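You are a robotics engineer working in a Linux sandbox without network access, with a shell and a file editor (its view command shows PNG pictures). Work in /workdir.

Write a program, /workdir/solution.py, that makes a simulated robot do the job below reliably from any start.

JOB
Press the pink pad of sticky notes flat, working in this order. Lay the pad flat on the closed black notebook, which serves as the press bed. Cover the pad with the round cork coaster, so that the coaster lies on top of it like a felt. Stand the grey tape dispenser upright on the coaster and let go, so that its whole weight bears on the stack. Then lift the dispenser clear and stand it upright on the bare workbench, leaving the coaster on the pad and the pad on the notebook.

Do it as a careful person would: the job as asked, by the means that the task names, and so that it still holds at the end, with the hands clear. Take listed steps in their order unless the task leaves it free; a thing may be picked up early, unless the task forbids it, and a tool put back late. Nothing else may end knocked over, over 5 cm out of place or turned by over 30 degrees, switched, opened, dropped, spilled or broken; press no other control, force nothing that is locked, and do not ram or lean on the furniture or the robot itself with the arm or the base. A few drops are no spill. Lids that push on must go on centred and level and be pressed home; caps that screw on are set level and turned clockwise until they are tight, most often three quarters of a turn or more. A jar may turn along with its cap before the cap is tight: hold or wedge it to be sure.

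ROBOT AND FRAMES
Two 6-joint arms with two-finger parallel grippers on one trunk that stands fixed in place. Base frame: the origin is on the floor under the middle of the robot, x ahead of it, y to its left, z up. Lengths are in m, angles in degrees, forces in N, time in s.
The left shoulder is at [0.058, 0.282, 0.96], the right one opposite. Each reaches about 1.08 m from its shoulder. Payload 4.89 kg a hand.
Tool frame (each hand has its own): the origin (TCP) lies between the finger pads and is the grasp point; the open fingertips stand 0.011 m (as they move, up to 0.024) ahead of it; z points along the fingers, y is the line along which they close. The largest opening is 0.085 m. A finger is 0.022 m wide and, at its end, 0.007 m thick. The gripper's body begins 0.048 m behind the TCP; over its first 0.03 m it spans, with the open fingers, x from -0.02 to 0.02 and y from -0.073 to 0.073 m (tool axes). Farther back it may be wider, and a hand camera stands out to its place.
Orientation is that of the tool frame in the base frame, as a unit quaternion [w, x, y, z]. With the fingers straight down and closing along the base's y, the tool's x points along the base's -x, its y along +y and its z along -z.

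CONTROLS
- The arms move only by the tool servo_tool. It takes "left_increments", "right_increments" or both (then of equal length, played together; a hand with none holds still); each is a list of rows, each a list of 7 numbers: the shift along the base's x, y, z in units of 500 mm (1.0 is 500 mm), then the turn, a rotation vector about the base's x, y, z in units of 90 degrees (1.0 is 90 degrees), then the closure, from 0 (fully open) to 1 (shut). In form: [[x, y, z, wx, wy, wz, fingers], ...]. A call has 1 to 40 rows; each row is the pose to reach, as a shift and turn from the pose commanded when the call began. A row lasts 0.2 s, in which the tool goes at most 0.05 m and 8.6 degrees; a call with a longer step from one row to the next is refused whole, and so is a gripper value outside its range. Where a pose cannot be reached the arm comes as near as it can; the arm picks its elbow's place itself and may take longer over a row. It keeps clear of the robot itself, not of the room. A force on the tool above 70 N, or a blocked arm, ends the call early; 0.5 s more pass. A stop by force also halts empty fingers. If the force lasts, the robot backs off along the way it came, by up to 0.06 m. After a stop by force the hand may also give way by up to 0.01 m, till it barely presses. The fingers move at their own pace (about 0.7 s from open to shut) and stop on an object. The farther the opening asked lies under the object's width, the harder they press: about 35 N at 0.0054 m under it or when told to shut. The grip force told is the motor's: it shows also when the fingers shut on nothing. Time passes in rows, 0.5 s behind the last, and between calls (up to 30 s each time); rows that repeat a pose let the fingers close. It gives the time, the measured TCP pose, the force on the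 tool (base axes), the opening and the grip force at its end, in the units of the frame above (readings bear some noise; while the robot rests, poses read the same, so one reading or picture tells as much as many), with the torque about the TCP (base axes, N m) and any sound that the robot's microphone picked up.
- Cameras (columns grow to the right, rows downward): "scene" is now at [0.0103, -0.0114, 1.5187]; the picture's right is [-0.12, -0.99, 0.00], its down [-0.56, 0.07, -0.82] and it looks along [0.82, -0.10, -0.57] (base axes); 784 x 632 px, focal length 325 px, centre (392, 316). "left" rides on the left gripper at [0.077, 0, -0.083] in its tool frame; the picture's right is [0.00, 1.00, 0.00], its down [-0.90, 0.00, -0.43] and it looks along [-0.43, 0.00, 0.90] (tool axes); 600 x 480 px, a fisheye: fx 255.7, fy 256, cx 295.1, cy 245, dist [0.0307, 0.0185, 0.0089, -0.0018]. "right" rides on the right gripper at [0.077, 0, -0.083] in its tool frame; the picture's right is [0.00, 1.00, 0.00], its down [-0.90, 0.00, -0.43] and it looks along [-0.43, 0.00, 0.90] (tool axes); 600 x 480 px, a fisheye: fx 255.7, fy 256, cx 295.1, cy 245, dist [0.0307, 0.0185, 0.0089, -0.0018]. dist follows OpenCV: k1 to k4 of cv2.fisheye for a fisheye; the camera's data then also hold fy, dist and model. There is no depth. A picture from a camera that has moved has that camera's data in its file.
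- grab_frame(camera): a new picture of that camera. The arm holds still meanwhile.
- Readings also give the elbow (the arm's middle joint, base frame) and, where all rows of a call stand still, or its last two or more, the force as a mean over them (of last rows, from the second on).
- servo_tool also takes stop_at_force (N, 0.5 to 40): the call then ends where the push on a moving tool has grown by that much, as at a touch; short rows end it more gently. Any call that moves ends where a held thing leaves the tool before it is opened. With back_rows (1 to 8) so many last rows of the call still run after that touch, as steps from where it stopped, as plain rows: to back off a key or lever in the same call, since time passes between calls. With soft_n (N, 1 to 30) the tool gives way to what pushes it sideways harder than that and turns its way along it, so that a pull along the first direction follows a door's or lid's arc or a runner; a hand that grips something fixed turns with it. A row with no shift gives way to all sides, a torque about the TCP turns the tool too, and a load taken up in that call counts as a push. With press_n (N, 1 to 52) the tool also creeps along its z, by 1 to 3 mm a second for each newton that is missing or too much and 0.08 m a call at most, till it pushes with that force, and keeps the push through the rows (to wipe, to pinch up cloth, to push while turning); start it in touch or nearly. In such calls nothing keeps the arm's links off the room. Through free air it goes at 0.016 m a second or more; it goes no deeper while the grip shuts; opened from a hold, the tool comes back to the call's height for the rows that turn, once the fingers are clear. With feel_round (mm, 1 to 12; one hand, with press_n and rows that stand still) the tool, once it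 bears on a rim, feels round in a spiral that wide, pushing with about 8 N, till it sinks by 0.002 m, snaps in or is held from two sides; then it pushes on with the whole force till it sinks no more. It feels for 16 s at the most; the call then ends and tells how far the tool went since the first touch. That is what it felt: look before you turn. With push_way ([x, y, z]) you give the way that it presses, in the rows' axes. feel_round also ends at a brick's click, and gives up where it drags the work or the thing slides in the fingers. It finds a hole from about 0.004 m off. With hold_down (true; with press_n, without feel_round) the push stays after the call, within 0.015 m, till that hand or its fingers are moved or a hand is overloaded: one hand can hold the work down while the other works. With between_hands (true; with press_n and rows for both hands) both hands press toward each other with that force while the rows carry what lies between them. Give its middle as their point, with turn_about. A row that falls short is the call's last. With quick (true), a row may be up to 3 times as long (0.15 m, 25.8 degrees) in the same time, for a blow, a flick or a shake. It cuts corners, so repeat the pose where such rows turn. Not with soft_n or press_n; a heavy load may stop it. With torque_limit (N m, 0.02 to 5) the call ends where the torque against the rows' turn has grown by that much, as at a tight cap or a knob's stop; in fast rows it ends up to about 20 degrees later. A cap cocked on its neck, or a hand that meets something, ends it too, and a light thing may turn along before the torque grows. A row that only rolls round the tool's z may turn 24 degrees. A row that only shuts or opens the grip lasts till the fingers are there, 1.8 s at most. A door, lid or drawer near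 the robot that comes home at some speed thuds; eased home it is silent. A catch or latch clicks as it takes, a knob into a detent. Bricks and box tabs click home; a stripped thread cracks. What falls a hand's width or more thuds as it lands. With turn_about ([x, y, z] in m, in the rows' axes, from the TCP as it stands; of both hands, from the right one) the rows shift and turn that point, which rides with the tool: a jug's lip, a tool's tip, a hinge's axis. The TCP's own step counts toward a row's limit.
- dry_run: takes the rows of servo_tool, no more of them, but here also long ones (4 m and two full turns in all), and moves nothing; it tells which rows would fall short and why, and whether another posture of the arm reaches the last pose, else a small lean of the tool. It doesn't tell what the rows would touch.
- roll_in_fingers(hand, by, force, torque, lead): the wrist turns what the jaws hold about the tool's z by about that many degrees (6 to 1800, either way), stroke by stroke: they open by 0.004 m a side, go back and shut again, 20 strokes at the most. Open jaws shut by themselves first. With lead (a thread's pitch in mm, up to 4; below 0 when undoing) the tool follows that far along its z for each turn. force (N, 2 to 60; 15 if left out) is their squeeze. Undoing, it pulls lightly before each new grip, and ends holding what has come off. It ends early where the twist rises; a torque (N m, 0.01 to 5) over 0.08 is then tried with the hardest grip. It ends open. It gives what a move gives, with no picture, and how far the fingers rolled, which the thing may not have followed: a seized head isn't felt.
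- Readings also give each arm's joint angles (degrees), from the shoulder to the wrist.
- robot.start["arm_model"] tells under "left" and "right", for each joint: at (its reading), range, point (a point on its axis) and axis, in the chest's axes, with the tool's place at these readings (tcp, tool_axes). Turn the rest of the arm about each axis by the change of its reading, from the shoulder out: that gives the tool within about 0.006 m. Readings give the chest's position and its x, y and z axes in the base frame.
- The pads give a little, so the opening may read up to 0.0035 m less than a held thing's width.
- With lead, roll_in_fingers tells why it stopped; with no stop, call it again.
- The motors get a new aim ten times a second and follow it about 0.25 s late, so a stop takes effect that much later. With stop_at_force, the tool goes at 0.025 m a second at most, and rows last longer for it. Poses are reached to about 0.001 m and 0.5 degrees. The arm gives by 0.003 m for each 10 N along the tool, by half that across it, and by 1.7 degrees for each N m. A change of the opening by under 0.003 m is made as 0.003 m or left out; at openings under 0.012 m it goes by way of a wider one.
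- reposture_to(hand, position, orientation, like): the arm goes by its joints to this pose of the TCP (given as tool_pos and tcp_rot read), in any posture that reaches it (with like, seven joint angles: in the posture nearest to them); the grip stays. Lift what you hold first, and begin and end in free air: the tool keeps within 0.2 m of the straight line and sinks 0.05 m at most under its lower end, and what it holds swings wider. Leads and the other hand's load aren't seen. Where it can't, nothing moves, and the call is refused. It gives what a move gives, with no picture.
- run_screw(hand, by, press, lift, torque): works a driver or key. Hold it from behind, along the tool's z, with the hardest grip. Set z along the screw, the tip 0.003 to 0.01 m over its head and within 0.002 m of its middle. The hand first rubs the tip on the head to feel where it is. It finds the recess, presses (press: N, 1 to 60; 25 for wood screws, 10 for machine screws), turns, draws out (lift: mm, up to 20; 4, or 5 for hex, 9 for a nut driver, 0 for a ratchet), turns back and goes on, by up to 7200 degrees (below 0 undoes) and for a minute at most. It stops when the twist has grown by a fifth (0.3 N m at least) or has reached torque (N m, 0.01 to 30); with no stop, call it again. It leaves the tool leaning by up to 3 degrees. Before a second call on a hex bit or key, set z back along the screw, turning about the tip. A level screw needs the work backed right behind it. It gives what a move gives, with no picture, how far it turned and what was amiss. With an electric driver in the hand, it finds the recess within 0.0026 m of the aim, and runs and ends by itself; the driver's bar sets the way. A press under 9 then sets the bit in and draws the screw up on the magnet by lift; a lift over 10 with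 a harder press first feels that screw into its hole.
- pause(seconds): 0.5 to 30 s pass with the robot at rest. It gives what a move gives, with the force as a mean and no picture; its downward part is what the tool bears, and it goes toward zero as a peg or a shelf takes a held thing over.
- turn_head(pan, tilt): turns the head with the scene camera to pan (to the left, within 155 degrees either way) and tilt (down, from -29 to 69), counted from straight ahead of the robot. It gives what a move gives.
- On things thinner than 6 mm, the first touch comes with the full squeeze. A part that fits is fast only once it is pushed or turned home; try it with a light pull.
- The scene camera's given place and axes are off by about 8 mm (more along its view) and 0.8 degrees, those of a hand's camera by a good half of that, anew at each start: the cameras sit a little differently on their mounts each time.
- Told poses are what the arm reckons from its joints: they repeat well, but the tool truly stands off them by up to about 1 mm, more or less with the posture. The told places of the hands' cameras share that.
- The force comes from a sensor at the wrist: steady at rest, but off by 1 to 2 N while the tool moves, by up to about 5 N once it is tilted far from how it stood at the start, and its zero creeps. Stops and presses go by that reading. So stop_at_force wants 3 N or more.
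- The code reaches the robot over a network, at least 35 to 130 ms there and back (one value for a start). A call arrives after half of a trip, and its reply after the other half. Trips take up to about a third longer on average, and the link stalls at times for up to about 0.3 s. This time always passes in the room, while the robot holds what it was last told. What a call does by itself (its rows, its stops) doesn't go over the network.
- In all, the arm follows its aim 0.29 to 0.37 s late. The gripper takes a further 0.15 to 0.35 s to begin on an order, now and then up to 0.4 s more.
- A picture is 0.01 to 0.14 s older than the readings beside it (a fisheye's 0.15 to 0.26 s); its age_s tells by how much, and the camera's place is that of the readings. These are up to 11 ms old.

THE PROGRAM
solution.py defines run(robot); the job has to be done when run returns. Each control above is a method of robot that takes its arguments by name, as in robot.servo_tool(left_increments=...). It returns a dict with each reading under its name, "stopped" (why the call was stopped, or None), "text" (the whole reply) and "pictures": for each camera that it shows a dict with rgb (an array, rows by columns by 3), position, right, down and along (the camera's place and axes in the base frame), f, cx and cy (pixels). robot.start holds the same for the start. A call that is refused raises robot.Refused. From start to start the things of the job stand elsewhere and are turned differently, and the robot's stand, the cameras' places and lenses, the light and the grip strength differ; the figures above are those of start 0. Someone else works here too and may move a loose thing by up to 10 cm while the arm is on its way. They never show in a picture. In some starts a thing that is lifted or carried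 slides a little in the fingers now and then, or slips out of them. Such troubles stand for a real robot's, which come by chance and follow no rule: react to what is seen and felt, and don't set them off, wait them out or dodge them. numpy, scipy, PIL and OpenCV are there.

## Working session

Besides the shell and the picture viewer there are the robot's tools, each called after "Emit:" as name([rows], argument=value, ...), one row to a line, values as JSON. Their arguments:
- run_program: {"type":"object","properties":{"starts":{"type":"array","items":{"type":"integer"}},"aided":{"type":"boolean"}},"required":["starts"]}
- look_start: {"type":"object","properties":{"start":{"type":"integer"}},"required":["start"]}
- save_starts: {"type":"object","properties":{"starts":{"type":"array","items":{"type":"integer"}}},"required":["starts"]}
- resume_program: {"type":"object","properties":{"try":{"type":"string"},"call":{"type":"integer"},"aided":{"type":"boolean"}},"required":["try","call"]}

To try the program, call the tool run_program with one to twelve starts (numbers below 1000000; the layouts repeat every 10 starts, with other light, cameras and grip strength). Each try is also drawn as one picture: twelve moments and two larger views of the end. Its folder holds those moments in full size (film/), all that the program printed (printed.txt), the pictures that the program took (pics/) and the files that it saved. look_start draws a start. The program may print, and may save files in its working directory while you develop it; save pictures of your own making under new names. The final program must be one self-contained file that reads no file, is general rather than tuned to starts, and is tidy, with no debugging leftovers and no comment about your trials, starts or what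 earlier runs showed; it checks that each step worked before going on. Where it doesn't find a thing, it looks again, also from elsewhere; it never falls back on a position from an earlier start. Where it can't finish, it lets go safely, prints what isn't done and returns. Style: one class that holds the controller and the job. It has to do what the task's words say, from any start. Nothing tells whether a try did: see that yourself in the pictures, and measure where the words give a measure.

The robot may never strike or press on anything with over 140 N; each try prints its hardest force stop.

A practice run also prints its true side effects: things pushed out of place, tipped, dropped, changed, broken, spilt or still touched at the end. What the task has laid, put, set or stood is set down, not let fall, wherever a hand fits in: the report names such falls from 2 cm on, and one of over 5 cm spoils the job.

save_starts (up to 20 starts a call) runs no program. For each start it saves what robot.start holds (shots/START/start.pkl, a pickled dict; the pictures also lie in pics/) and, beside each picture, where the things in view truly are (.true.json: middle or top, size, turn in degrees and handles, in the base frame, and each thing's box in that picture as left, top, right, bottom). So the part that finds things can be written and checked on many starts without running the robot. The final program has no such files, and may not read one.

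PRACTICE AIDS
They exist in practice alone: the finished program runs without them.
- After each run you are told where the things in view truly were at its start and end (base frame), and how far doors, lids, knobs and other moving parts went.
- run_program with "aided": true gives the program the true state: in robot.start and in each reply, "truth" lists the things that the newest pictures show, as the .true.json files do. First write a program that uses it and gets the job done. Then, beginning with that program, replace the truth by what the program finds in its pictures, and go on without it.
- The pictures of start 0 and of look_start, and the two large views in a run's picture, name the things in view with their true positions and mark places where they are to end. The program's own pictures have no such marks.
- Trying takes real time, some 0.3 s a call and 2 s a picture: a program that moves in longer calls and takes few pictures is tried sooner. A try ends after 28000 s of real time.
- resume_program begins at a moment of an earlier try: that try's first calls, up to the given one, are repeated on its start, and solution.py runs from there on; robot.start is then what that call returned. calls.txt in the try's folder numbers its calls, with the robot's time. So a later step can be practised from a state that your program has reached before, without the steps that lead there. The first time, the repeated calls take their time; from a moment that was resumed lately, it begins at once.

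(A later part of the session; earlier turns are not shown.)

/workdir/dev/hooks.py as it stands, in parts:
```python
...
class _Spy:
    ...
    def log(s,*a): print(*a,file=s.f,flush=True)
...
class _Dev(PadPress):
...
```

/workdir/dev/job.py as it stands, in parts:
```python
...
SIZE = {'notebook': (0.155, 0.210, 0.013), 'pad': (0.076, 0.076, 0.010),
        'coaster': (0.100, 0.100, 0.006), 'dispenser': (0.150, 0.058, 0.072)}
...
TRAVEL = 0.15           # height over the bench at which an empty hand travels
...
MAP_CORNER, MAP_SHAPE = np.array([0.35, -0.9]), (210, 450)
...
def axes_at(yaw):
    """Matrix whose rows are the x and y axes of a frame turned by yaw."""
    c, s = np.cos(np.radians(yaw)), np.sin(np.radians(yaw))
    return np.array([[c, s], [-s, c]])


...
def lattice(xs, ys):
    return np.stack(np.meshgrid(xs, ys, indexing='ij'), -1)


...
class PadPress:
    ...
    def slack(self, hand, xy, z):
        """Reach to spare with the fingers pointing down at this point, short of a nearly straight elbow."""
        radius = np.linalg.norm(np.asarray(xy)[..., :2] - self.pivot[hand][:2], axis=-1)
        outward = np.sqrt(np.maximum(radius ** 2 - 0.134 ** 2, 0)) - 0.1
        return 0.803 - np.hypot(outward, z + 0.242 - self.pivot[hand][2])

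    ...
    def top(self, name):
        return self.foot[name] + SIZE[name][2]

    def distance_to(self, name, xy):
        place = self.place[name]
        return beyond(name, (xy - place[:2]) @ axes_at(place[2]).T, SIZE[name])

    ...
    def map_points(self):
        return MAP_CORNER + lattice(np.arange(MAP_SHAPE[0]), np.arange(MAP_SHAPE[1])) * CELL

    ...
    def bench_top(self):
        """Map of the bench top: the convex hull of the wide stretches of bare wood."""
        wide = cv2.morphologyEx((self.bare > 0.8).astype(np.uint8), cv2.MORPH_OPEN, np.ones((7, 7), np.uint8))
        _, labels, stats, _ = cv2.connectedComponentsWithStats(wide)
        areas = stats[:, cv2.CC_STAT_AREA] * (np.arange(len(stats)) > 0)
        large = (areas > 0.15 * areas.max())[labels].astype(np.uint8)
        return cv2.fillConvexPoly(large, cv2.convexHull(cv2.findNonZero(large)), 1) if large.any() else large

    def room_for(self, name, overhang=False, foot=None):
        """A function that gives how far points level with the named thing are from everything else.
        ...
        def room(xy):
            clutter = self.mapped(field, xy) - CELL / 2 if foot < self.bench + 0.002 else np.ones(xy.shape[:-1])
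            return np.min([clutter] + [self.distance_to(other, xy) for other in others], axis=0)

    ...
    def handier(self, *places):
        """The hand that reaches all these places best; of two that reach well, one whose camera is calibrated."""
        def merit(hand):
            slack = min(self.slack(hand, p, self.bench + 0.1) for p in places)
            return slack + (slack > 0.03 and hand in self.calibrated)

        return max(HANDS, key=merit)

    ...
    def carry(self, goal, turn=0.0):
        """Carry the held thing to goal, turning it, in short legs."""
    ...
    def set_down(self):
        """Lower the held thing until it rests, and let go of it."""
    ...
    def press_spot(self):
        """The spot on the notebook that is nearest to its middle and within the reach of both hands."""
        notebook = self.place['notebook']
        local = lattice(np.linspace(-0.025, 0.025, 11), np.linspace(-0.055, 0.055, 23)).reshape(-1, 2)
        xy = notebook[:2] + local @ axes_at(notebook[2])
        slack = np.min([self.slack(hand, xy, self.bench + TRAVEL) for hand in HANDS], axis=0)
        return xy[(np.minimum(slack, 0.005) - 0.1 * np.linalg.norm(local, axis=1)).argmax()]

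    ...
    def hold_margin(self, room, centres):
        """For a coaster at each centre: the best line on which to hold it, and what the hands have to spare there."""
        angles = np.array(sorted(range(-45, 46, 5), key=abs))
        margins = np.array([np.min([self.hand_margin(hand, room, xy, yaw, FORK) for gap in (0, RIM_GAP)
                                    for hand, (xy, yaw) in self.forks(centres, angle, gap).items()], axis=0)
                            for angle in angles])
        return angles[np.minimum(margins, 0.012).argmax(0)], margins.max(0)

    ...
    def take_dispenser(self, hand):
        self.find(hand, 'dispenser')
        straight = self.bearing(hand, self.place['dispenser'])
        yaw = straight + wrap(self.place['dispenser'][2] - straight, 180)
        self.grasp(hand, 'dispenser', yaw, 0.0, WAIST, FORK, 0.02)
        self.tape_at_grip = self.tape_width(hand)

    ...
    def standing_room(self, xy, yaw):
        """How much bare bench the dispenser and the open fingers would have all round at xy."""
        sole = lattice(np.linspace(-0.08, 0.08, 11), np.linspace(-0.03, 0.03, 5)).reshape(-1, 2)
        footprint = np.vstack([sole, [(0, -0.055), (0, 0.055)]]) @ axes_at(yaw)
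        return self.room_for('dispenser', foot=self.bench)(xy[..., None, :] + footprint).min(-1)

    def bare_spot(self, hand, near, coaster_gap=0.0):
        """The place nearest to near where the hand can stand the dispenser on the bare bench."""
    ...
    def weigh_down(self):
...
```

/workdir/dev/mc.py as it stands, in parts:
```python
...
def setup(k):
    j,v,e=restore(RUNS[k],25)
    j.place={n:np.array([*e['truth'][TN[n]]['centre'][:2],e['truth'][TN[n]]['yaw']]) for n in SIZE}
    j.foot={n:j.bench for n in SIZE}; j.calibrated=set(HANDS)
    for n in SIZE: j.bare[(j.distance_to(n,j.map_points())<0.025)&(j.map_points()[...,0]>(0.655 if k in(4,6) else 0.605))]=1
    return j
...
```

```bash
cd /workdir; sed -n 420,760p dev/job.py
```

```text
        raise RuntimeError(f'the {name} was not where it had been seen')

    def survey(self, names):
        """Look the bench over with both hands until all the named things have been seen."""
        height = min(self.position(h)[2] for h in HANDS) + 0.03 if self.bench is None else self.bench + 0.23
        views, best = [], {}
        for count, pair in enumerate(LOOKOUTS):
            self.rise(HANDS, height - 0.05)
            self.opening = {h: OPEN for h in HANDS}
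            self.move({h: (self.within_reach(h, p, height), p[2]) for h, p in zip(HANDS, pair)})
            views += [self.look(hand) for hand in HANDS]
            if count == 0:
                continue
            if self.bench is None:
                self.measure_bench(views)
            for name, view in itertools.product(names, views):
                sighting = self.locate(view, name, view['position'], 0.36)
                if sighting:
                    steepness = self.steepness(view, at_height(sighting['place'][:2], self.bench))
                    merit = sighting['score'] * np.sqrt(steepness)
                    if merit > best.get(name, 0.58):
                        best[name], self.place[name], self.foot[name] = merit, sighting['place'], sighting['foot']
            views = []
            if len(best) == len(names):
                return
        raise RuntimeError('not found: ' + ', '.join(name for name in names if name not in best))

    def measure_bench(self, views):
        """Estimate the bench's height as that at which the views agree best."""
        xy = lattice(np.arange(0.6, 1.05, 0.006), np.arange(-0.5, 0.5, 0.006))

        def agreement(z):
            layers = [self.sample(view, ('bare', 'valid'), at_height(xy, z)) for view in views]
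            pairs = np.hstack([np.array([a, b])[:, (seen_a > 0.5) & (seen_b > 0.5)]
                               for (a, seen_a), (b, seen_b) in itertools.combinations(layers, 2)])
            return np.nan_to_num(np.corrcoef(pairs)[0, 1]) if pairs.shape[1] > 1000 else 0.0

        self.bench = float(max(views[0]['position'][2] - np.arange(0.2, 0.55, 0.005), key=agreement))
        for view in views:
            self.map_bench(view)

    def calibrate(self, hand):
        """Find how the camera truly sits on the hand from three views of the pad with the wrist turned."""
        if hand in self.calibrated:
            return
        sightings = []
        for turn, height, offset in ((-85, 0.16, 0.0), (0, 0.19, 0.07), (85, 0.13, 0.03)):
            pad = self.place['pad']
            view = self.look_over(hand, pad, self.bearing(hand, pad) + turn, height, offset)
            sighting = self.locate(view, 'pad', pad, 0.16)
            if sighting is None:
                self.find(hand, 'pad')
                raise RuntimeError('the pad was hidden')
            self.place['pad'], self.foot['pad'] = sighting['place'], sighting['foot']
            sightings.append(sighting)
        pad = self.place['pad']

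        def errors(p):
            turns = [90 * round((s['place'][2] - pad[2]) / 90) for s in sightings]
            misfits = [self.misfit(s['edge'], p[6:9] + turn * UP, p[:6]) - blur
                       for s, turn, blur in zip(sightings, turns, p[9:])]
            return np.r_[np.concatenate(misfits) / 0.002, p[:3] / 0.004, p[3:6] / 0.007, p[9:] / 0.0005]

        fit = least_squares(errors, np.r_[np.zeros(6), pad, np.zeros(3)], loss='soft_l1',
                            x_scale=[0.001] * 8 + [1] + [0.001] * 3)
        if np.percentile(abs(fit.fun), 80) > 0.5 or np.linalg.norm(fit.x[:2]) > 0.02:
            raise RuntimeError('the views of the pad disagree')
        self.mount[hand], self.place['pad'] = fit.x[:6], fit.x[6:9]
        self.calibrated.add(hand)

    # ------------------------------------------------------------------ what lies where

    def top(self, name):
        return self.foot[name] + SIZE[name][2]

    def distance_to(self, name, xy):
        place = self.place[name]
        return beyond(name, (xy - place[:2]) @ axes_at(place[2]).T, SIZE[name])

    def beneath(self, name):
        """The things that can lie under the named one."""
        return [other for other in itertools.takewhile(lambda other: other != name, SIZE) if other in self.place]

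    def support(self, name, xy):
        """The height of what a thing rests on with its middle at xy."""
        return max([self.top(other) for other in self.beneath(name) if self.distance_to(other, xy[:2]) < 0],
                   default=self.bench)

    def prop(self, name):
        """What a thing leans on, if something higher than its support lies well under it; else None."""
        return max([other for other in self.beneath(name) if self.top(other) > self.foot[name] + 0.002
                    and self.distance_to(other, self.place[name][:2]) < SIZE[name][1] / 2 - 0.012],
                   key=self.top, default=None)

    def uncovered(self, name, xy):
        """Whether the named thing would show at xy, with none of the other things on top of it."""
        return np.all([self.distance_to(other, xy) > 0.004 for other in self.place if name in self.beneath(other)],
                      axis=0)

    def map_points(self):
        return MAP_CORNER + lattice(np.arange(MAP_SHAPE[0]), np.arange(MAP_SHAPE[1])) * CELL

    def map_bench(self, view):
        """Note where the view shows bare wood, unless a steeper view told of that spot before."""
        points = at_height(self.map_points(), self.bench)
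        bare, valid = self.sample(view, ('bare', 'valid'), points)
        steep = self.steepness(view, points)
        better = (valid > 0.99) & (steep > np.minimum(self.steepest, 0.75))
        self.bare[better], self.steepest[better] = bare[better], steep[better]

    @staticmethod
    def mapped(layer, xy):
        cells = np.clip(np.rint((xy - MAP_CORNER) / CELL).astype(int), 0, np.subtract(MAP_SHAPE, 1))
        return layer[cells[..., 0], cells[..., 1]]

    def bench_top(self):
        """Map of the bench top: the convex hull of the wide stretches of bare wood."""
        wide = cv2.morphologyEx((self.bare > 0.8).astype(np.uint8), cv2.MORPH_OPEN, np.ones((7, 7), np.uint8))
        _, labels, stats, _ = cv2.connectedComponentsWithStats(wide)
        areas = stats[:, cv2.CC_STAT_AREA] * (np.arange(len(stats)) > 0)
        large = (areas > 0.15 * areas.max())[labels].astype(np.uint8)
        return cv2.fillConvexPoly(large, cv2.convexHull(cv2.findNonZero(large)), 1) if large.any() else large

    def room_for(self, name, overhang=False, foot=None):
        """A function that gives how far points level with the named thing are from everything else.

        The bench's front edge is a limit too, unless overhang is allowed.
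        """
        foot = self.foot.get(name, self.bench) if foot is None else foot
        others = [other for other in self.place if other != name and self.top(other) > foot + 0.002]
        free, bench = cv2.medianBlur((self.bare > 0.5).astype(np.uint8), 3), self.bench_top()
        for known in self.place:
            free[self.distance_to(known, self.map_points()) < 0.01] = 1
        free *= bench
        if overhang:
            free[(np.cumsum(bench, axis=0) < 2) & bench.any(axis=0)] = 1
        field = CELL * (cv2.distanceTransform(free, cv2.DIST_L2, 5) - cv2.distanceTransform(1 - free, cv2.DIST_L2, 5))

        def room(xy):
            clutter = self.mapped(field, xy) - CELL / 2 if foot < self.bench + 0.002 else np.ones(xy.shape[:-1])
            return np.min([clutter] + [self.distance_to(other, xy) for other in others], axis=0)

        return room

    def hand_margin(self, hand, room, xy, yaw, opening):
        """The least of what a hand at bench level has to spare: round its fingers, round its body, and in reach."""
        body = lattice((-0.02, 0.02), np.linspace(-1, 1, 7) * min(opening / 2 + 0.044, 0.073)).reshape(-1, 2)
        return np.min([room(fingers(xy, yaw, opening)).min(-1) - 0.006,
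                       self.distance_to('dispenser', xy[..., None, :] + body @ axes_at(yaw)).min(-1) - 0.003,
                       self.slack(hand, xy, self.bench + 0.07),
                       0.002 * (150 - abs(yaw - self.bearing(hand, xy)))], axis=0)

    def handier(self, *places):
        """The hand that reaches all these places best; of two that reach well, one whose camera is calibrated."""
        def merit(hand):
            slack = min(self.slack(hand, p, self.bench + 0.1) for p in places)
            return slack + (slack > 0.03 and hand in self.calibrated)

        return max(HANDS, key=merit)

    # ------------------------------------------------------------------ handling

    def touch_bench(self):
        """Measure the bench's height by touching a bare spot with the shut fingers."""
        hand = self.handier(self.place['pad'])
        xy = self.map_points().reshape(-1, 2)
        merit = (np.minimum(self.room_for(None)(xy), 0.07) + np.minimum(self.slack(hand, xy, self.bench + TRAVEL), 0)
                 - 0.05 * np.linalg.norm(xy - self.place['pad'][:2], axis=1))
        spot = xy[merit.argmax()]
        self.travel({hand: (at_height(spot, self.bench + 0.06), self.bearing(hand, spot))}, 0.02)
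        touched = self.lower([hand], 0.08, step=0.004)
        self.shift({hand: UP * 0.004}, 0.004)
        if not (touched and self.lower([hand], 0.04, step=0.0015)):
            raise RuntimeError('the bench was not felt')
        error = self.position(hand)[2] - fingertip(0.02) - self.bench
        self.bench += error
        self.foot = {name: foot + error for name, foot in self.foot.items()}

    def holds(self):
        name, hands = self.held
        if name == 'coaster':
            return self.squeeze() > 1.8
        width, force = self.reading[hands[0] + '_width'], self.reading[hands[0] + '_grasp_force']
        return abs(width - SIZE[name][1]) < 0.005 and force > 4

    def grasp(self, hand, name, yaw, along, height, opening, leeway):
        """Grip a thing that far along its middle line, with the TCP that high over its underside.

        If the fingers touch something no more than leeway short of that depth, they grip there.
        """
        def grip_point(z):
            return at_height(self.place[name][:2] + along * axes_at(yaw)[0], z)

        hover, depth = self.top(name) + 0.03 + leeway / 2, self.foot[name] + height
        self.travel({hand: (grip_point(hover), yaw)})
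        before = self.place[name]
        moved = self.recognise(self.look(hand), name)
        twist = wrap(self.place[name][2] - before[2], 90 if name == 'pad' else 180)
        if moved > 0.02 or abs(twist) > 8:
            raise RuntimeError(f'the {name} has been moved')
        self.move({hand: (grip_point(hover), yaw + twist)})
        if self.lower([hand], hover - depth, step=0.004):
            if self.position(hand)[2] > depth + leeway:
                raise RuntimeError(f'a finger met something beside the {name}')
            self.shift({hand: UP * (fingertip(opening) - fingertip(OPEN))}, 0.004)
        self.set_opening([hand], opening)
        self.held, self.taken_from = (name, [hand]), self.place[name].copy()
        if not self.holds():
            raise RuntimeError(f'the jaws missed the {name}')

    def carry(self, goal, turn=0.0):
        """Carry the held thing to goal, turning it, in short legs."""
        name = self.held[0]
        start = self.place[name][:2].copy()
        legs = 1 + int(apart(start, goal) / 0.06)
        for leg in range(1, legs + 1):
            self.carry_leg(start + (goal[:2] - start) * leg / legs, turn / legs)
            if name == 'dispenser':
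                self.mind_slide(may_regrip=leg < legs)

    def carry_leg(self, goal, turn):
        """Take the held thing clear over what lies between here and goal, and check that it is still held."""
        name, hands = self.held
        start = self.place[name]
        share = np.linspace(0, 1, 2 + int(max(apart(start, goal) / 0.012, abs(turn) / 4)))
        way = share[:, None] * (goal - start[:2])
        under = [self.top(other) for other in self.place
                 if other != name and self.distance_to(other, start[:2] + way).min() < SWEEP[name]]
        climb = max(under, default=self.bench) + CLEARANCE - self.foot[name]
        if climb > 0.002:
            stopped = self.shift({h: UP * climb for h in hands}, 0.006)
            self.foot[name], climb = self.foot[name] + climb, 0.0
            if stopped or not self.holds():
                raise RuntimeError(f'the {name} slipped as it was lifted')
        before = {h: self.position(h) for h in hands}
        arms = {h: before[h][:2] - start[:2] for h in hands}
        stopped = self.play({h: [(at_height(xy + arms[h] @ axes_at(turn * t) - arms[h], climb * t), spin(turn * t))
                                 for xy, t in zip(way, share)] for h in hands})
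        gone = np.mean([self.position(h) - before[h] for h in hands], axis=0)
        self.place[name], self.foot[name] = start + (*gone[:2], turn), self.foot[name] + gone[2]
        if stopped or not self.holds():
            raise RuntimeError(f'the {name} slipped on the way')

    def set_down(self):
        """Lower the held thing until it rests, and let go of it."""
        name, hands = self.held
        rest = self.support(name, self.place[name])
        force = TOUCH + 2 * (name == 'dispenser')
        if not self.lower(hands, self.foot[name] - rest + 0.008, force, 0.002) and self.holds():
            self.lower(hands, rest - self.bench + 0.012, force, 0.002)
        self.let_go()

    def let_go(self):
        name, hands = self.held
        if name == 'coaster':
            self.spread(RIM_GAP + 0.002)
        else:
            self.set_opening(hands, OPEN)
        self.held, self.foot[name] = None, self.support(name, self.place[name])
        self.rise(hands, self.bench + TRAVEL)

    def recover(self):
        """Take what is still held back to where it was picked up, put it down there, and get the hands clear."""
        if self.held and self.holds():
            self.attempt(lambda: self.carry(self.taken_from), 'take it back')
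        if self.held and self.holds():
            self.set_down()
        elif self.held:
            self.let_go()
        if self.bench is not None:
            self.rise(HANDS, self.bench + TRAVEL)

    # ------------------------------------------------------------------ the pad

    def press_spot(self):
        """The spot on the notebook that is nearest to its middle and within the reach of both hands."""
        notebook = self.place['notebook']
        local = lattice(np.linspace(-0.025, 0.025, 11), np.linspace(-0.055, 0.055, 23)).reshape(-1, 2)
        xy = notebook[:2] + local @ axes_at(notebook[2])
        slack = np.min([self.slack(hand, xy, self.bench + TRAVEL) for hand in HANDS], axis=0)
        return xy[(np.minimum(slack, 0.005) - 0.1 * np.linalg.norm(local, axis=1)).argmax()]

    def take_pad(self, hand):
        """Grip the pad by the two sides, and at the place along them, where the fingers have the most room."""
        pad, room, prop = self.place['pad'], self.room_for('pad', overhang=True), self.prop('pad')
        straight = self.bearing(hand, pad)

        def margin(yaw, along):
            return self.hand_margin(hand, room, pad[:2] + along * axes_at(yaw)[0], yaw, OPEN)

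        def merit(grip):
            return min(margin(*grip), 0.012) - 0.3 * abs(grip[1]) - 2e-5 * abs(grip[0] - straight)

        yaws = straight + wrap(pad[2] - straight, 90) + np.array([-90, 0, 90])
        yaw, along = max(itertools.product(yaws, (0, -0.01, 0.01, -0.02, 0.02)), key=merit)
        if prop and margin(yaw, along) < 0:
            yaw, along = max(itertools.product(yaws, [0]), key=merit)
        opening = SIZE['pad'][1] - 0.003
        leeway = self.top(prop) - self.foot['pad'] if prop else 0.0
        self.grasp(hand, 'pad', yaw, along, fingertip(opening) + 0.001, opening, leeway)

    def lay_pad(self):
        hand = self.handier(self.place['pad'], self.press_spot())
        self.find(hand, 'notebook')
        self.calibrate(hand)
        self.find(hand, 'pad')
        self.take_pad(hand)
        spot = self.press_spot()
        turn = wrap(self.place['notebook'][2] - self.yaw(hand), 90)
        if abs(self.yaw(hand) + turn - self.bearing(hand, spot)) > 135:
            turn -= 90 * np.sign(self.yaw(hand))
        self.carry(spot, turn)
        self.confirm(hand, 'notebook', 0.012)
        self.set_down()

    # ------------------------------------------------------------------ the coaster

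    @staticmethod
    def forks(centre, angle, gap):
        """Each hand's (xy, yaw) that far off the rim, cameras outward, on a line turned by angle from y."""
        return {h: (centre + SIDE[h] * (rim(FORK) + gap) * axes_at(angle)[1], angle - 90 * SIDE[h]) for h in HANDS}

    def hold_margin(self, room, centres):
        """For a coaster at each centre: the best line on which to hold it, and what the hands have to spare there."""
        angles = np.array(sorted(range(-45, 46, 5), key=abs))
        margins = np.array([np.min([self.hand_margin(hand, room, xy, yaw, FORK) for gap in (0, RIM_GAP)
                                    for hand, (xy, yaw) in self.forks(centres, angle, gap).items()], axis=0)
                            for angle in angles])
        return angles[np.minimum(margins, 0.012).argmax(0)], margins.max(0)

    def bring_forks(self, forks, opening, level):
        """Set each hand's fork beside the coaster's rim at its (xy, yaw), with the tips just above level."""
        hands, leaning = list(forks), self.prop('coaster') is not None
        hover = self.top('coaster') + 0.04 + 0.015 * leaning
        self.travel({h: (at_height(xy, hover), yaw) for h, (xy, yaw) in forks.items()})
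        self.confirm(hands[0], 'coaster', 0.025 if leaning else 0.008)
        self.set_opening(hands, opening)
        low = level + fingertip(opening)
        for hand in hands:
            touched = self.lower([hand], self.position(hand)[2] - low + 0.004)
            height = self.position(hand)[2]
```

```bash
cd /workdir; sed -n 760,1040p dev/job.py; cat dev/hooks.py dev/build.sh; cat dev/mc.py
```

```text
            height = self.position(hand)[2]
            if touched and height > low + 0.0035:
                raise RuntimeError('a finger met something beside the coaster')
            seat = max(height, low - 0.0015) + 0.001 if touched else low + 0.002
            self.shift({hand: UP * (seat - height)}, 0.004)

    def push_coaster(self, hand, yaw, ahead, length, level):
        """Slide the coaster that far by its rim."""
        self.bring_forks({hand: (self.place['coaster'][:2] - (rim(PUSHER) + RIM_GAP) * ahead, yaw)}, PUSHER, level)
        blocked = self.shift({hand: at_height((RIM_GAP + length) * ahead, 0)}, 0.005, stop_at_force=2 * TOUCH)
        self.place['coaster'][:2] = self.position(hand)[:2] + rim(PUSHER) * ahead
        self.foot['coaster'] = self.support('coaster', self.place['coaster'])
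        self.shift({hand: at_height(-RIM_GAP * ahead, 0)}, 0.004)
        if blocked:
            raise RuntimeError('the coaster would not slide')

    def push_to_room(self, room):
        """The push that best brings the coaster toward a place where both hands can take it, or None."""
        centre, berth, level = self.place['coaster'][:2], self.room_for('coaster'), self.foot['coaster']
        lengths = np.arange(0, 0.25, 0.01)
        best_merit, best_push = self.hold_margin(room, centre)[1] + 0.002, None
        for heading in self.place['notebook'][2] + np.arange(0, 360, 10):
            ahead = axes_at(heading)[0]
            way = centre + lengths[:, None] * ahead
            gain = np.minimum(self.hold_margin(room, way)[1], 0.015) - 0.03 * lengths
            clear = berth(way) >= min(berth(centre) - 0.002, SIZE['coaster'][0] / 2 + 0.004)
            if level > self.bench:
                clear &= self.distance_to('notebook', way) < max(self.distance_to('notebook', centre) + 0.001, -0.01)
            for hand in HANDS:
                yaw = self.bearing(hand, centre) + wrap(heading - self.bearing(hand, centre), 180)
                track = np.vstack([centre - RIM_GAP * ahead, way[1:]]) - rim(PUSHER) * ahead
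                margin = np.minimum.accumulate(np.where(clear, self.hand_margin(hand, room, track, yaw, PUSHER), -1))
                merit = np.where((margin > 0) & (lengths > 0), gain + 0.3 * np.minimum(margin - 0.008, 0), -1)
                if merit.max() > best_merit:
                    best_merit, best_push = merit.max(), (hand, yaw, ahead, lengths[merit.argmax()], level)
        return best_push

    def push_uphill(self, prop):
        """The push that slides a leaning coaster up toward the pad, till it tips onto its prop."""
        centre = self.place['coaster'][:2]
        ahead = (self.place['pad'][:2] - centre) / apart(self.place['pad'], centre)
        lengths = np.arange(0, 0.09, 0.002)
        way = centre + lengths[:, None] * ahead
        track = way - rim(PUSHER) * ahead
        hand = self.handier(track[0], track[-1])
        straight = self.bearing(hand, centre)
        yaw = straight + wrap(np.degrees(np.arctan2(ahead[1], ahead[0])) - straight, 180)
        floor = np.max([np.where(self.distance_to(other, fingers(track, yaw, PUSHER)).min(-1) < 0.008,
                                 self.top(other), self.bench) for other in self.beneath('coaster')], axis=0)
        level = floor[lengths <= 0.01].max()
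        going = np.logical_and.accumulate((floor <= level) & (self.distance_to(prop, way) > -0.018))
        return hand, yaw, ahead, lengths[going].max(), level

    def squeeze(self):
        """The force with which the two hands, at rest, press on what lies between them."""
        self.wait(HANDS)
        between = self.position('left') - self.position('right')
        left, right = (np.array(self.reading[h + '_ft_force']) - self.rest_force[h] for h in HANDS)
        return (left - right) @ between / np.linalg.norm(between) / 2

    def spread(self, distance):
        """Move each hand that far away from the other."""
        between = (self.position('left') - self.position('right')) * (1, 1, 0)
        self.shift({h: SIDE[h] * distance * between / np.linalg.norm(between) for h in HANDS}, 0.003)

    def tighten(self, least, most):
        """Move the hands together or apart until their squeeze lies between least and most."""
        for _ in range(8):
            squeeze = self.squeeze()
            if least <= squeeze <= most:
                return
            self.spread(np.clip((squeeze - (least + most) / 2) / 4500, -0.001, 0.001))
        if self.squeeze() < least / 2:
            raise RuntimeError('the hands missed the coaster')

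    def clasp_coaster(self, angle):
        """Take the coaster between both hands' forks; narrowing them centres it, so that all four tips bear."""
        self.bring_forks(self.forks(self.place['coaster'][:2], angle, RIM_GAP), FORK, self.foot['coaster'])
        self.wait(HANDS)
        self.rest_force = {h: np.array(self.reading[h + '_ft_force']) for h in HANDS}
        self.spread(-RIM_GAP + 0.0015)
        self.held, self.taken_from = ('coaster', HANDS), self.place['coaster'].copy()
        for narrowing in (0.0035, 0.007, 0.0105):
            self.tighten(SQUEEZE / 2, SQUEEZE + 1)
            self.set_opening(HANDS, FORK - narrowing)
        self.tighten(SQUEEZE, SQUEEZE + 3)
        left, right = self.position('left'), self.position('right')
        if abs(apart(left, right) / 2 - rim(self.opening['left'])) > 0.005:
            raise RuntimeError('the coaster does not sit between the fingertips')
        self.place['coaster'][:2] = (left + right)[:2] / 2

    def take_coaster(self):
        """Clasp the coaster, after sliding it to where that can be done. Gives the line on which it is held."""
        for _ in range(6):
            self.find(self.handier(self.place['coaster']), 'coaster')
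            room, prop = self.room_for('coaster', overhang=True), self.prop('coaster')
            angle, margin = self.hold_margin(room, self.place['coaster'][:2])
            push = self.push_uphill(prop) if prop else self.push_to_room(room) if margin < 0.003 else None
            if push is None and margin > -0.004:
                self.clasp_coaster(angle)
                return angle
            if push:
                self.push_coaster(*push)
            elif self.distance_to('dispenser', self.place['coaster'][:2]) < 0.13:
                self.clear_dispenser()
            else:
                break
            if prop:
                self.find(self.handier(self.place['coaster']), 'coaster')
                self.find(self.handier(self.place['pad']), 'pad')
        raise RuntimeError('there is no room to take the coaster')

    def cover_pad(self):
        for hand in HANDS:
            self.calibrate(hand)
        angle = self.take_coaster()
        pad, distance = self.place['pad'][:2], apart(self.place['pad'], self.place['coaster'])
        if distance > 0.15:
            self.carry(pad + (self.place['coaster'][:2] - pad) * 0.15 / distance)
            self.confirm(min(HANDS, key=lambda h: apart(self.position(h), pad)), 'pad', 0.008, must_show=False)

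        def merit(final):
            slack = min(self.slack(h, xy, self.bench + TRAVEL) for h, (xy, _) in self.forks(pad, final, 0).items())
            return min(slack, 0.01) - 1e-5 * abs(final - angle)

        self.carry(pad, max(range(-45, 46, 5), key=merit) - angle)
        self.set_down()

    # ------------------------------------------------------------------ the dispenser

    def tape_width(self, hand):
        """How wide the held dispenser's tape looks from the hand."""
        local = at_height(lattice(np.linspace(-0.005, 0.03, 15), np.linspace(-0.016, 0.016, 81)),
                          WAIST - MARK['dispenser'][3])
        points = self.position(hand) + local @ self.orientation(hand).as_matrix().T
        tape, = self.sample(self.look(hand), ['dispenser'], points)
        return 0.032 * max((tape > 0.4).mean(), 0.1)

    def take_dispenser(self, hand):
        self.find(hand, 'dispenser')
        straight = self.bearing(hand, self.place['dispenser'])
        yaw = straight + wrap(self.place['dispenser'][2] - straight, 180)
        self.grasp(hand, 'dispenser', yaw, 0.0, WAIST, FORK, 0.02)
        self.tape_at_grip = self.tape_width(hand)

    def mind_slide(self, may_regrip):
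        """Allow for how far the dispenser has slid down in the fingers, which makes its tape look narrower.

        If it is far and there is bare bench below, put it down to be gripped anew.
        """
        hand, place = self.held[1][0], self.place['dispenser']
        slide = np.clip(0.07 * (self.tape_at_grip / self.tape_width(hand) - 1), 0, 0.025)
        self.foot['dispenser'] = self.position(hand)[2] - WAIST - slide
        if slide > 0.012 and may_regrip and self.standing_room(place[:2], place[2]) > 0.004:
            self.set_down()
            raise RuntimeError('the dispenser slid in the fingers')

    def standing_room(self, xy, yaw):
        """How much bare bench the dispenser and the open fingers would have all round at xy."""
        sole = lattice(np.linspace(-0.08, 0.08, 11), np.linspace(-0.03, 0.03, 5)).reshape(-1, 2)
        footprint = np.vstack([sole, [(0, -0.055), (0, 0.055)]]) @ axes_at(yaw)
        return self.room_for('dispenser', foot=self.bench)(xy[..., None, :] + footprint).min(-1)

    def bare_spot(self, hand, near, coaster_gap=0.0):
        """The place nearest to near where the hand can stand the dispenser on the bare bench."""
        xy = near[:2] + lattice(*[np.arange(-0.25, 0.251, 0.01)] * 2).reshape(-1, 2)
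        margin = np.min([self.standing_room(xy, self.place['dispenser'][2]),
                         self.slack(hand, xy, self.bench + TRAVEL) + 0.02,
                         self.distance_to('coaster', xy) - coaster_gap], axis=0)
        best = (np.minimum(margin, 0.02) - 0.03 * np.linalg.norm(xy - near[:2], axis=1)).argmax()
        if margin[best] < 0.004:
            raise RuntimeError('there is no bare spot for the dispenser')
        return xy[best]

    def clear_dispenser(self):
        """Stand the dispenser farther from the coaster, to make room for the hands."""
        hand = self.handier(self.place['dispenser'])
        self.find(hand, 'dispenser')
        spot = self.bare_spot(hand, self.place['dispenser'], coaster_gap=0.16)
        self.take_dispenser(hand)
        self.carry(spot)
        self.set_down()

    def weigh_down(self):
        hand = self.handier(self.place['dispenser'], self.place['coaster'])
        self.take_dispenser(hand)
        if self.dispenser_home is None:
            self.dispenser_home = self.taken_from
        self.stood_aside = False
        self.carry(self.place['coaster'])
        self.set_down()
        self.reading = self.robot.pause(seconds=4)
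        self.find(hand, 'dispenser')
        self.pressed = apart(self.place['dispenser'], self.place['coaster']) < 0.02

    def put_away(self):
        hand = self.handier(self.place['dispenser'], self.dispenser_home)
        self.look_over(hand, self.dispenser_home, height=0.22)
        spot = self.bare_spot(hand, self.dispenser_home)
        self.take_dispenser(hand)
        self.carry(spot)
        self.set_down()
        self.stood_aside = True

    # ------------------------------------------------------------------ the job

    def pad_is_laid(self):
        pad = self.place['pad'][:2]
        return self.distance_to('notebook', pad) < -SIZE['pad'][0] / 2 and apart(pad, self.press_spot()) < 0.035

    def pad_is_covered(self):
        return apart(self.place['coaster'], self.place['pad']) < 0.012

    def dispenser_is_on_notebook(self):
        place = self.place['dispenser']
        sole = lattice(np.linspace(-0.075, 0.075, 7), (-0.029, 0.029)) @ axes_at(place[2])
        return self.dispenser_home is not None and self.distance_to('notebook', place[:2] + sole).min() < 0

    def find_things(self):
        self.survey(list(SIZE))
        self.touch_bench()
        self.surveyed = self.checked = True

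    def check_things(self):
        """Look at the things again from the top of the stack down."""
        for name in reversed(SIZE):
            self.find(self.handier(self.place[name]), name)
            if self.dispenser_is_on_notebook():
                break
        for name in SIZE:
            self.foot[name] = self.support(name, self.place[name])
        self.pressed = self.pressed and self.pad_is_laid() and self.pad_is_covered()
        self.checked = True

    def steps_left(self):
        """The steps that remain, judged by where the things were last seen, as (method, description)."""
        steps = [(self.lay_pad, 'lay the pad on the notebook'),
                 (self.cover_pad, 'cover the pad with the coaster'),
                 (self.weigh_down, 'stand the dispenser on the coaster'),
                 (self.put_away, 'stand the dispenser on the bare bench')]
        if not self.surveyed:
            return [(self.find_things, 'find the things')] + steps
        done = [self.pad_is_laid(), self.pad_is_covered(), self.pressed,
                self.stood_aside and not self.dispenser_is_on_notebook(), False]
        left = steps[done.index(False):]
        if self.dispenser_is_on_notebook() and len(left) > 1:
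            left = steps[-1:] + left
        return left if self.checked else [(self.check_things, 'check where the things are')] + left

    def attempt(self, step, description):
        """Tells whether the step went through."""
        try:
            step()
        except (RuntimeError, self.robot.Refused) as trouble:
            print(f'While trying to {description}: {trouble}.')
            return False
        return True

    def run(self):
        for _ in range(ROUNDS):
            if not self.steps_left():
                break
            step, description = self.steps_left()[0]
            self.checked = False
            if not self.attempt(step, description):
                self.attempt(self.recover, 'let go')
        undone = [description for _, description in self.steps_left()]
        print('Not done: ' + '; '.join(undone) + '.' if undone else 'The pad has been pressed.')


def run(robot):
    PadPress(robot).run()


# ======== development hooks ========
import pickle, traceback
_TN={'pad':'sticky notes','notebook':'notebook','coaster':'coaster','dispenser':'tape dispenser'}
class _Spy:
    def __init__(s,r):
        s.r=r; s.start=r.start; s.Refused=r.Refused; s.truth={}; s.n=0; s.f=open('log.txt','w'); s.note(r.start); s.clock=0; s.pics=[]
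    def log(s,*a): print(*a,file=s.f,flush=True)
    def note(s,r):
        for x in r.get('truth') or []:
            if x['name'] in _TN.values():
                o=s.truth.get(x['name'])
                if o and (np.linalg.norm(np.subtract(o['centre'],x['centre']))>0.0015 or o['tilt']!=x['tilt']): s.log('      TRUTH',x['name'],x['centre'],x['yaw'],'tilt',x['tilt'])
                s.truth[x['name']]=x
    def __getattr__(s,k):
        def f(**kw):
            s.n+=1
            r=getattr(s.r,k)(**kw)
            if k=='grab_frame': s.log(f'{s.n:3d} pic',kw['camera'])
            else:
                hs=[h for h in HANDS if h+'_increments' in kw]
                s.log(f"{s.n:3d} {r['clock']:.0f}s",k[:5],*[f"{h[0]}{len(kw[h+'_increments'])} {r[h+'_tool_pos']} F{r[h+'_ft_force']} w{r[h+'_width']} g{r[h+'_grasp_force']}" for h in hs],('T%s'%r[hs[0]+'_torque'] if len(hs)==1 and r[hs[0]+'_grasp_force']>4 else ''),(r['stopped'] or '').replace('the force on the tool changed by as much as was asked','TOUCH')[:(40 if 'as was asked' in (r['stopped'] or '') else 300)])
            s.note(r); return r
        return f
class _Dev(PadPress):
    def look(s,hand):
        v=super().look(hand)
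        p={k:v[k] for k in ('position','right','down','along','f','fy','cx','cy','dist')}; p['png']=cv2.imencode('.png',v['rgb'])[1]
        s.robot.pics.append(dict(n=s.robot.n,hand=hand,pic=p,reading={k:x for k,x in s.reading.items() if k.startswith(('left_','right_'))},truth=dict(s.robot.truth),mount=dict(s.mount),bench=s.bench,place={k:x.copy() for k,x in s.place.items()},foot=dict(s.foot),wood=dict(s.wood),held=s.held))
        return v
    def match(s,view,name,foot,near,radius):
        r=super().match(view,name,foot,near,radius); s._m=r; return r
    def locate(s,view,name,near,radius,foot=None):
        r=super().locate(view,name,near,radius,foot)
        if foot is None:
            t=s.robot.truth.get(_TN[name])
            if r:
                e='' if not t else 'err %.1f %.1f %.1f'%(*(1e3*(r['place'][:2]-t['centre'][:2])),wrap(r['place'][2]-t['yaw'],{'pad':90,'coaster':1e-6}.get(name,180)))
                s.robot.log('      see',name,np.round(r['place'],3),'foot %.3f score %.2f n %d'%(r['foot'],r['score'],len(r['edge']['z'])),e)
            elif radius<0.3: s.robot.log('      MISS',name,'%.2f'%s._m[0],np.round(s._m[1],3))
        return r
    def mind_slide(s,may_regrip):
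        try: return super().mind_slide(may_regrip)
        finally:
            if s.held: s.robot.log('      slide %.1f'%(1e3*(s.position(s.held[1][0])[2]-WAIST-s.foot['dispenser'])),'true %.1f'%(1e3*(s.position(s.held[1][0])[2]-WAIST+0.036-s.robot.truth['tape dispenser']['centre'][2])) if s.robot.truth else '')
    def squeeze(s):
        r=super().squeeze(); s.robot.log('      squeeze %.1f rim %.1f'%(r,500*apart(s.position('left'),s.position('right')))); return r
    def confirm(s,hand,name,tolerance,must_show=True):
        ms=[]; m=s.match
        def f(*a):
            r=m(*a); ms.append(round(r[0],2)); return r
        s.match=f
        try: return super().confirm(hand,name,tolerance,must_show)
        finally: del s.match; s.robot.log('      confirm',name,ms)
    def carry_leg(s,goal,turn):
        name,hands=s.held
        d=_DROPS.get(name)
        if d:
            ref=s.place[{'pad':'notebook','coaster':'pad','dispenser':'coaster'}[name]]
            f=(lambda p: s.distance_to('notebook',p)) if name=='pad' else (lambda p: apart(p,ref))
            a,b=f(s.place[name][:2]),f(goal)
            if a>d[0]>=b:
                t=(a-d.pop(0))/(a-b); super().carry_leg(s.place[name][:2]+t*(goal-s.place[name][:2]),turn*t)
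                s.robot.log('   DROP',name,f(s.place[name][:2]))
                if name=='coaster': s.spread(0.004)
                else: s.set_opening(hands,OPEN)
                s.wait(hands); raise RuntimeError('test drop')
        super().carry_leg(goal,turn)
_DROPS={}
def _wrap(n):
    def f(s,*a,**k):
        if n=='calibrate' and a[0] in s.calibrated: return
        s.robot.log('>>',n,*[x for x in a if not callable(x) and not isinstance(x,list)])
        try: r=getattr(PadPress,n)(s,*a,**k)
        except Exception as e:
            s.robot.log('!!',n,repr(e)); raise
        if n=='calibrate': s.robot.log('   mount',np.round(s.mount[a[0]]*1e3,1))
        if n in('measure_bench','touch_bench'): s.robot.log('   bench',s.bench)
        return r
    setattr(_Dev,n,f)
for _n in ('lay_pad','cover_pad','weigh_down','put_away','measure_bench','touch_bench','calibrate','push_coaster','check_things','clasp_coaster','grasp','carry','set_down','recover'): _wrap(_n)
def run(robot):
    spy=_Spy(robot)
    try: _Dev(spy).run()
    except Exception: traceback.print_exc(); print(traceback.format_exc())
    pickle.dump(spy.pics,open('log.pkl','wb'))
cat /workdir/dev/job.py /workdir/dev/hooks.py > /workdir/solution.py
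import sys; sys.path.insert(0,'dev')
from t7 import *
RUNS={0:'017_start0',1:'017_start1',2:'012_start2',3:'016_start3',4:'012_start4',5:'016_start5',6:'016_start6',7:'016_start7',8:'017_start8',9:'017_start9'}
TN={'pad':'sticky notes','notebook':'notebook','coaster':'coaster','dispenser':'tape dispenser'}
def setup(k):
    j,v,e=restore(RUNS[k],25)
    j.place={n:np.array([*e['truth'][TN[n]]['centre'][:2],e['truth'][TN[n]]['yaw']]) for n in SIZE}
    j.foot={n:j.bench for n in SIZE}; j.calibrated=set(HANDS)
    for n in SIZE: j.bare[(j.distance_to(n,j.map_points())<0.025)&(j.map_points()[...,0]>(0.655 if k in(4,6) else 0.605))]=1
    return j
def sole(j,n):
    p=j.place[n]
    if n=='coaster': return p[:2]+outline(n)[0]
    l,w=SIZE[n][:2]
    return p[:2]+lattice(np.linspace(-l/2,l/2,9),np.linspace(-w/2,w/2,9)).reshape(-1,2)@axes_at(p[2])
def displace(j,n,rng,k):
    p0=j.place[n].copy()
    for _ in range(500):
        j.place[n]=p0+(*(rng.uniform(0.06,0.1)*axes_at(rng.uniform(0,360))[0]),0)
        s=sole(j,n); front=0.65 if k in(4,6) else 0.6
        if min(j.distance_to(o,s).min() for o in SIZE if o!=n)>0.003 and s[:,0].min()>front-0.02 and s[:,0].max()<front+0.295: return
if __name__=='__main__':
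  rng=np.random.default_rng(0)
  for k in map(int,sys.argv[1]):
    j=setup(k); base={n:p.copy() for n,p in j.place.items()}; res=[]
    for t in range(int(sys.argv[2])):
        j.place={n:p.copy() for n,p in base.items()}; j.foot={n:j.bench for n in SIZE}
        displace(j,'coaster',rng,k); c0=j.place['coaster'].copy()
        j.place['pad']=np.r_[j.press_spot(),j.place['notebook'][2]]; j.foot['pad']=j.top('notebook')
        ev=[]
        j.find=lambda h,n:None
        j.clasp_coaster=lambda a:ev.append('.')
        def push(h,yaw,ahead,l,lev): j.place['coaster'][:2]+=ahead*l; ev.append('p')
        j.push_coaster=push
        def clear(): j.place['dispenser'][:2]=j.bare_spot('left',j.place['dispenser'],0.16); ev.append('d')
        j.clear_dispenser=clear
        try: j.take_coaster()
        except RuntimeError as e: ev.append('FAIL%s%s%s'%(np.round(c0[:2],3),np.round(j.place['coaster'][:2],3),str(e)[9:16]))
        res.append(''.join(ev))
    print(k,' '.join(res),flush=True)
```

```bash
cd /workdir; cp dev/job.py dev/job_v2.py; python - <<'E'
s=open('dev/job.py').read()
old=s[s.index("    def bare_spot(self"):s.index("    def weigh_down(self")]
new='''    def bare_spot(self, hand, near, coaster_gap=0.0):
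        """The place nearest to near where the hand can stand the dispenser on the bare bench.

        As far as there is a choice, it lies at least coaster_gap from the coaster.
        """
        xy = near[:2] + lattice(*[np.arange(-0.25, 0.251, 0.01)] * 2).reshape(-1, 2)
        margin = np.minimum(self.standing_room(xy, self.place['dispenser'][2]),
                            self.slack(hand, xy, self.bench + TRAVEL) + 0.02)
        if margin.max() < 0.004:
            raise RuntimeError('there is no bare spot for the dispenser')
        merit = (np.minimum(margin, 0.02) - 0.03 * np.linalg.norm(xy - near[:2], axis=1)
                 + 0.3 * np.minimum(self.distance_to('coaster', xy), coaster_gap))
        return xy[np.where(margin < 0.004, -1, merit).argmax()]

    def clear_dispenser(self):
        """Stand the dispenser farther from the coaster, to make room for the hands."""
        hand = self.handier(self.place['dispenser'])
        self.take_dispenser(hand)
        self.carry(self.bare_spot(hand, self.place['dispenser'], coaster_gap=0.16))
        self.set_down()

'''
s=s.replace(old,new)
old=s[s.index("        centre, berth, level = self.place['coaster'][:2]"):s.index("            if level > self.bench:")]
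new='''        centre, inland, level = self.place['coaster'][:2], self.room_for('coaster'), self.foot['coaster']
        lengths, radius = np.arange(0, 0.25, 0.01), SIZE['coaster'][0] / 2
        best_merit, best_push = self.hold_margin(room, centre)[1] + 0.002, None
        for heading in self.place['notebook'][2] + np.arange(0, 360, 10):
            ahead = axes_at(heading)[0]
            way = centre + lengths[:, None] * ahead
            gain = np.minimum(self.hold_margin(room, way)[1], 0.015) - 0.03 * lengths
            clear = room(way) >= min(room(centre) - 0.002, radius + 0.004)
            clear &= inland(way) >= min(inland(centre) - 0.002, 0.7 * radius)
'''
s=s.replace(old,new)
open('dev/job.py','w').write(s)
E
cat dev/t7.py | head -40; (time python dev/mc.py 16 30) 2>&1 | tail -8
```

```text
import sys,time,ast,glob; sys.path.insert(0,'dev')
import pickle
from job import *
class R: pass
def restore(run,n):
    L=pickle.load(open(glob.glob(f'runs/{run}')[0]+'/log.pkl','rb'))
    r=R(); r.start=pickle.load(open('shots/0/start.pkl','rb')); j=PadPress(r)
    for e in L:
        if e['n']>n: break
        e['pic']['rgb']=cv2.imdecode(e['pic']['png'],1)
        j.reading=e['reading']; j.mount=e['mount']; j.bench=e['bench'] or .76; j.place=e['place']; j.foot=e['foot']; j.held=e['held']
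        r.grab_frame=lambda camera:{'pictures':{camera:e['pic']}}
        v=j.look(e['hand']); last=e
    return j,v,last
if __name__=='__main__':
  ims=[]
  for run,i,n in ast.literal_eval(sys.argv[1]):
    j,v,e=restore(run,i)
    c=np.zeros(v['rgb'].shape,np.float32)
    for m,col in (('pad',(255,0,255)),('coaster',(0,128,255)),('dispenser',(0,255,0)),('notebook',(255,100,0)),('bare',(70,70,70))): c+=v[m][...,None]*np.array(col,np.float32)
    c*=(0.4+0.6*v['valid'])[...,None]
    rgb=v['rgb'][:,:,::-1].copy(); x=j.locate(v,n,j.place[n],.16)
    print(run,i,j.match(v,n,j.foot[n],j.place[n],.16),x and (x['place'],len(x['edge']['z'])))
    if x:
        for q in j.project(v,at_height(x['place'][:2]+outline(n)[0]@axes_at(x['place'][2]),x['foot']+MARK[n][3])): cv2.circle(rgb,tuple(q.round().astype(int)),1,(0,0,255),-1)
    ims.append(np.vstack([rgb,np.clip(c,0,255).astype(np.uint8)]))
  cv2.imwrite('dev/a.png',np.hstack(ims))
1 pp. p. p. p. p. p. ppp. . p. . p. . p. p. . p. p. p. p. pdp. p. p. p. p. . p. p. p. p. .
6 pp. p. . FAIL[0.872 0.138][0.872 0.138]no room p. dFAIL[0.708 0.14 ][0.708 0.14 ]no room p. pp. p. p. p. d. d. p. d. p. p. p. pp. p. p. p. p. dFAIL[0.71  0.146][0.71  0.146]no room p. p. pp. p. d. pd.

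real	0m53.413s
user	0m52.515s
sys	0m0.366s
```

```bash
cd /workdir; cat > dev/mc2.py <<'E'
import sys; sys.path.insert(0,'dev')
from mc import *
def draw(j,fn='dev/a.png'):
    room=j.room_for('coaster',overhang=True)(j.map_points())
    im=np.zeros((*MAP_SHAPE,3),np.uint8); im[room>0]=(120,120,120); im[j.bench_top()>0]+=np.array((0,40,0),np.uint8)
    for n,c in (('notebook',(60,30,30)),('pad',(255,0,255)),('coaster',(0,128,255)),('dispenser',(200,200,200))): im[j.distance_to(n,j.map_points())<0]=c
    for h,c in (('left',(0,0,255)),('right',(255,0,0))):
        im[abs(j.slack(h,j.map_points(),j.bench+0.07))<0.002]=c
    return cv2.resize(im[::-1,::-1][20:160,100:350],None,fx=4,fy=4,interpolation=cv2.INTER_NEAREST)
if __name__=='__main__':
    j=setup(6); print(j.place)
    j.place['pad']=np.r_[j.press_spot(),j.place['notebook'][2]]; j.foot['pad']=j.top('notebook')
    ims=[]
    for c in ((0.872,0.138),(0.708,0.14)):
        j.place['coaster'][:2]=c; ims.append(draw(j)); room=j.room_for('coaster',overhang=True)
        print(j.hold_margin(room,j.place['coaster'][:2]), room(j.place['coaster'][:2]))
    cv2.imwrite('dev/a.png',np.vstack(ims))
E
python dev/mc2.py
```

```text
{'notebook': array([7.43e-01, 4.00e-03, 9.60e+01]), 'pad': array([   0.766,   -0.462, -121.   ]), 'coaster': array([ 0.777,  0.157, 88.   ]), 'dispenser': array([ 0.719,  0.332, 99.   ])}
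(np.int64(-45), np.float64(-0.02653102475787028)) 0.05638304491919004
(np.int64(-45), np.float64(-0.012000000052154064)) 0.059513192623853683
```

View /workdir/dev/a.png

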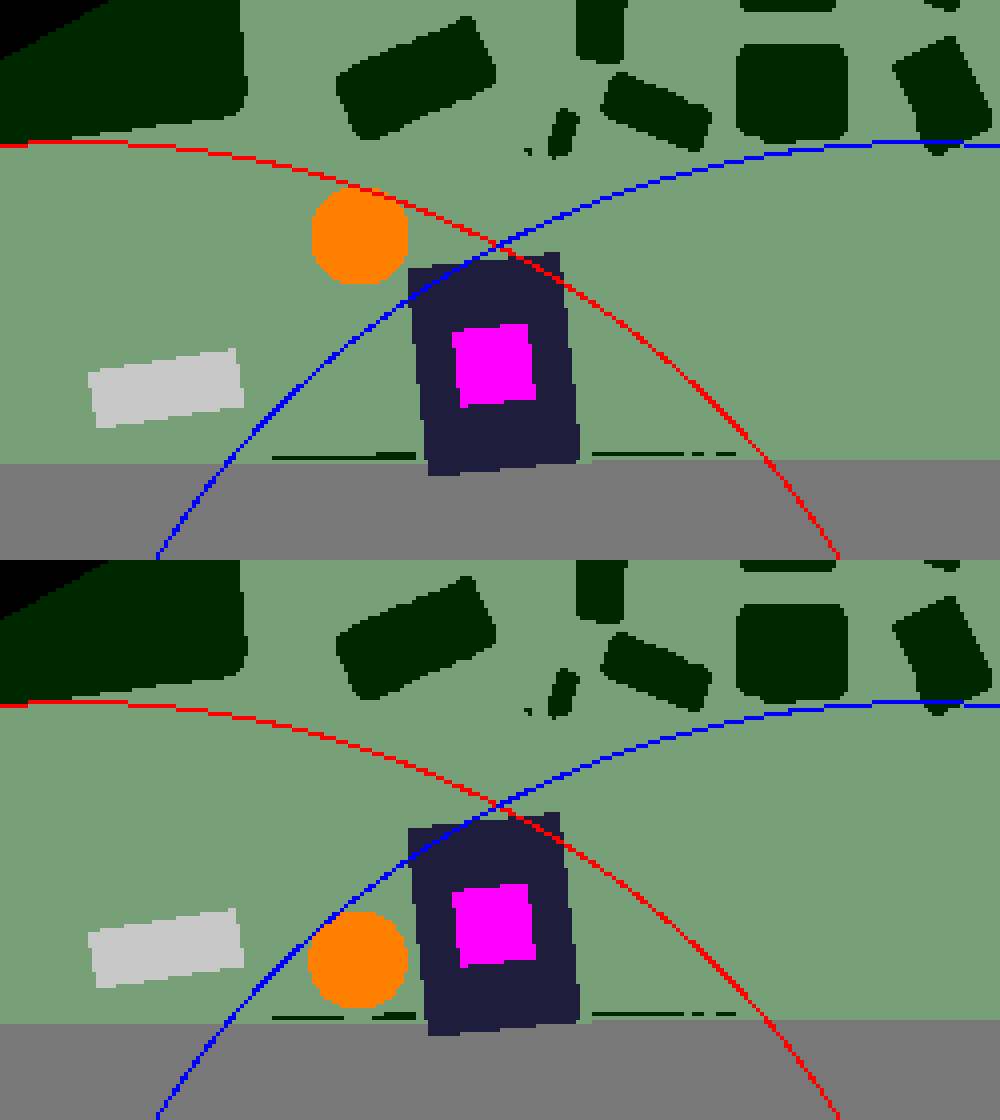

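```bash
cd /workdir; sed -i 's/free\[(np.cumsum(bench, axis=0) < 2) & bench.any(axis=0)\] = 1/free[(np.cumsum(bench, axis=0) < 0.024 \/ CELL) \& bench.any(axis=0)] = 1/' dev/job.py; grep -n "cumsum(bench" dev/job.py; (time python dev/mc.py 16 30) 2>&1 | tail -8; cat dev/drops.py
```

```text
555:            free[(np.cumsum(bench, axis=0) < 0.024 / CELL) & bench.any(axis=0)] = 1
1 pp. p. p. p. p. p. ppp. . p. . p. . p. p. . p. p. p. p. pdp. p. p. p. p. . p. p. p. p. .
6 pp. p. . FAIL[0.872 0.138][0.872 0.138]no room p. p. p. pp. p. p. p. p. d. p. d. p. p. p. pp. . p. p. p. p. p. p. pp. p. d. ppd.

real	0m50.532s
user	0m50.221s
sys	0m0.275s

import os,random
random.seed(os.urandom(8))
_DROPS.update(pad=[random.uniform(0.001,0.03)],coaster=[random.uniform(0.04,0.125)],dispenser=[random.uniform(0.03,0.15)])
```

```bash
cd /workdir; cat > dev/force_clear.py <<'E'

_tc=_Dev.take_coaster
def _tc2(s):
    if not getattr(s,'_cleared',0):
        s._cleared=1; s.robot.log('>> clear'); s.clear_dispenser()
    return _tc(s)
_Dev.take_coaster=_tc2
E
cat dev/job.py dev/hooks.py dev/force_clear.py > solution.py
```

```text
(no output)
```

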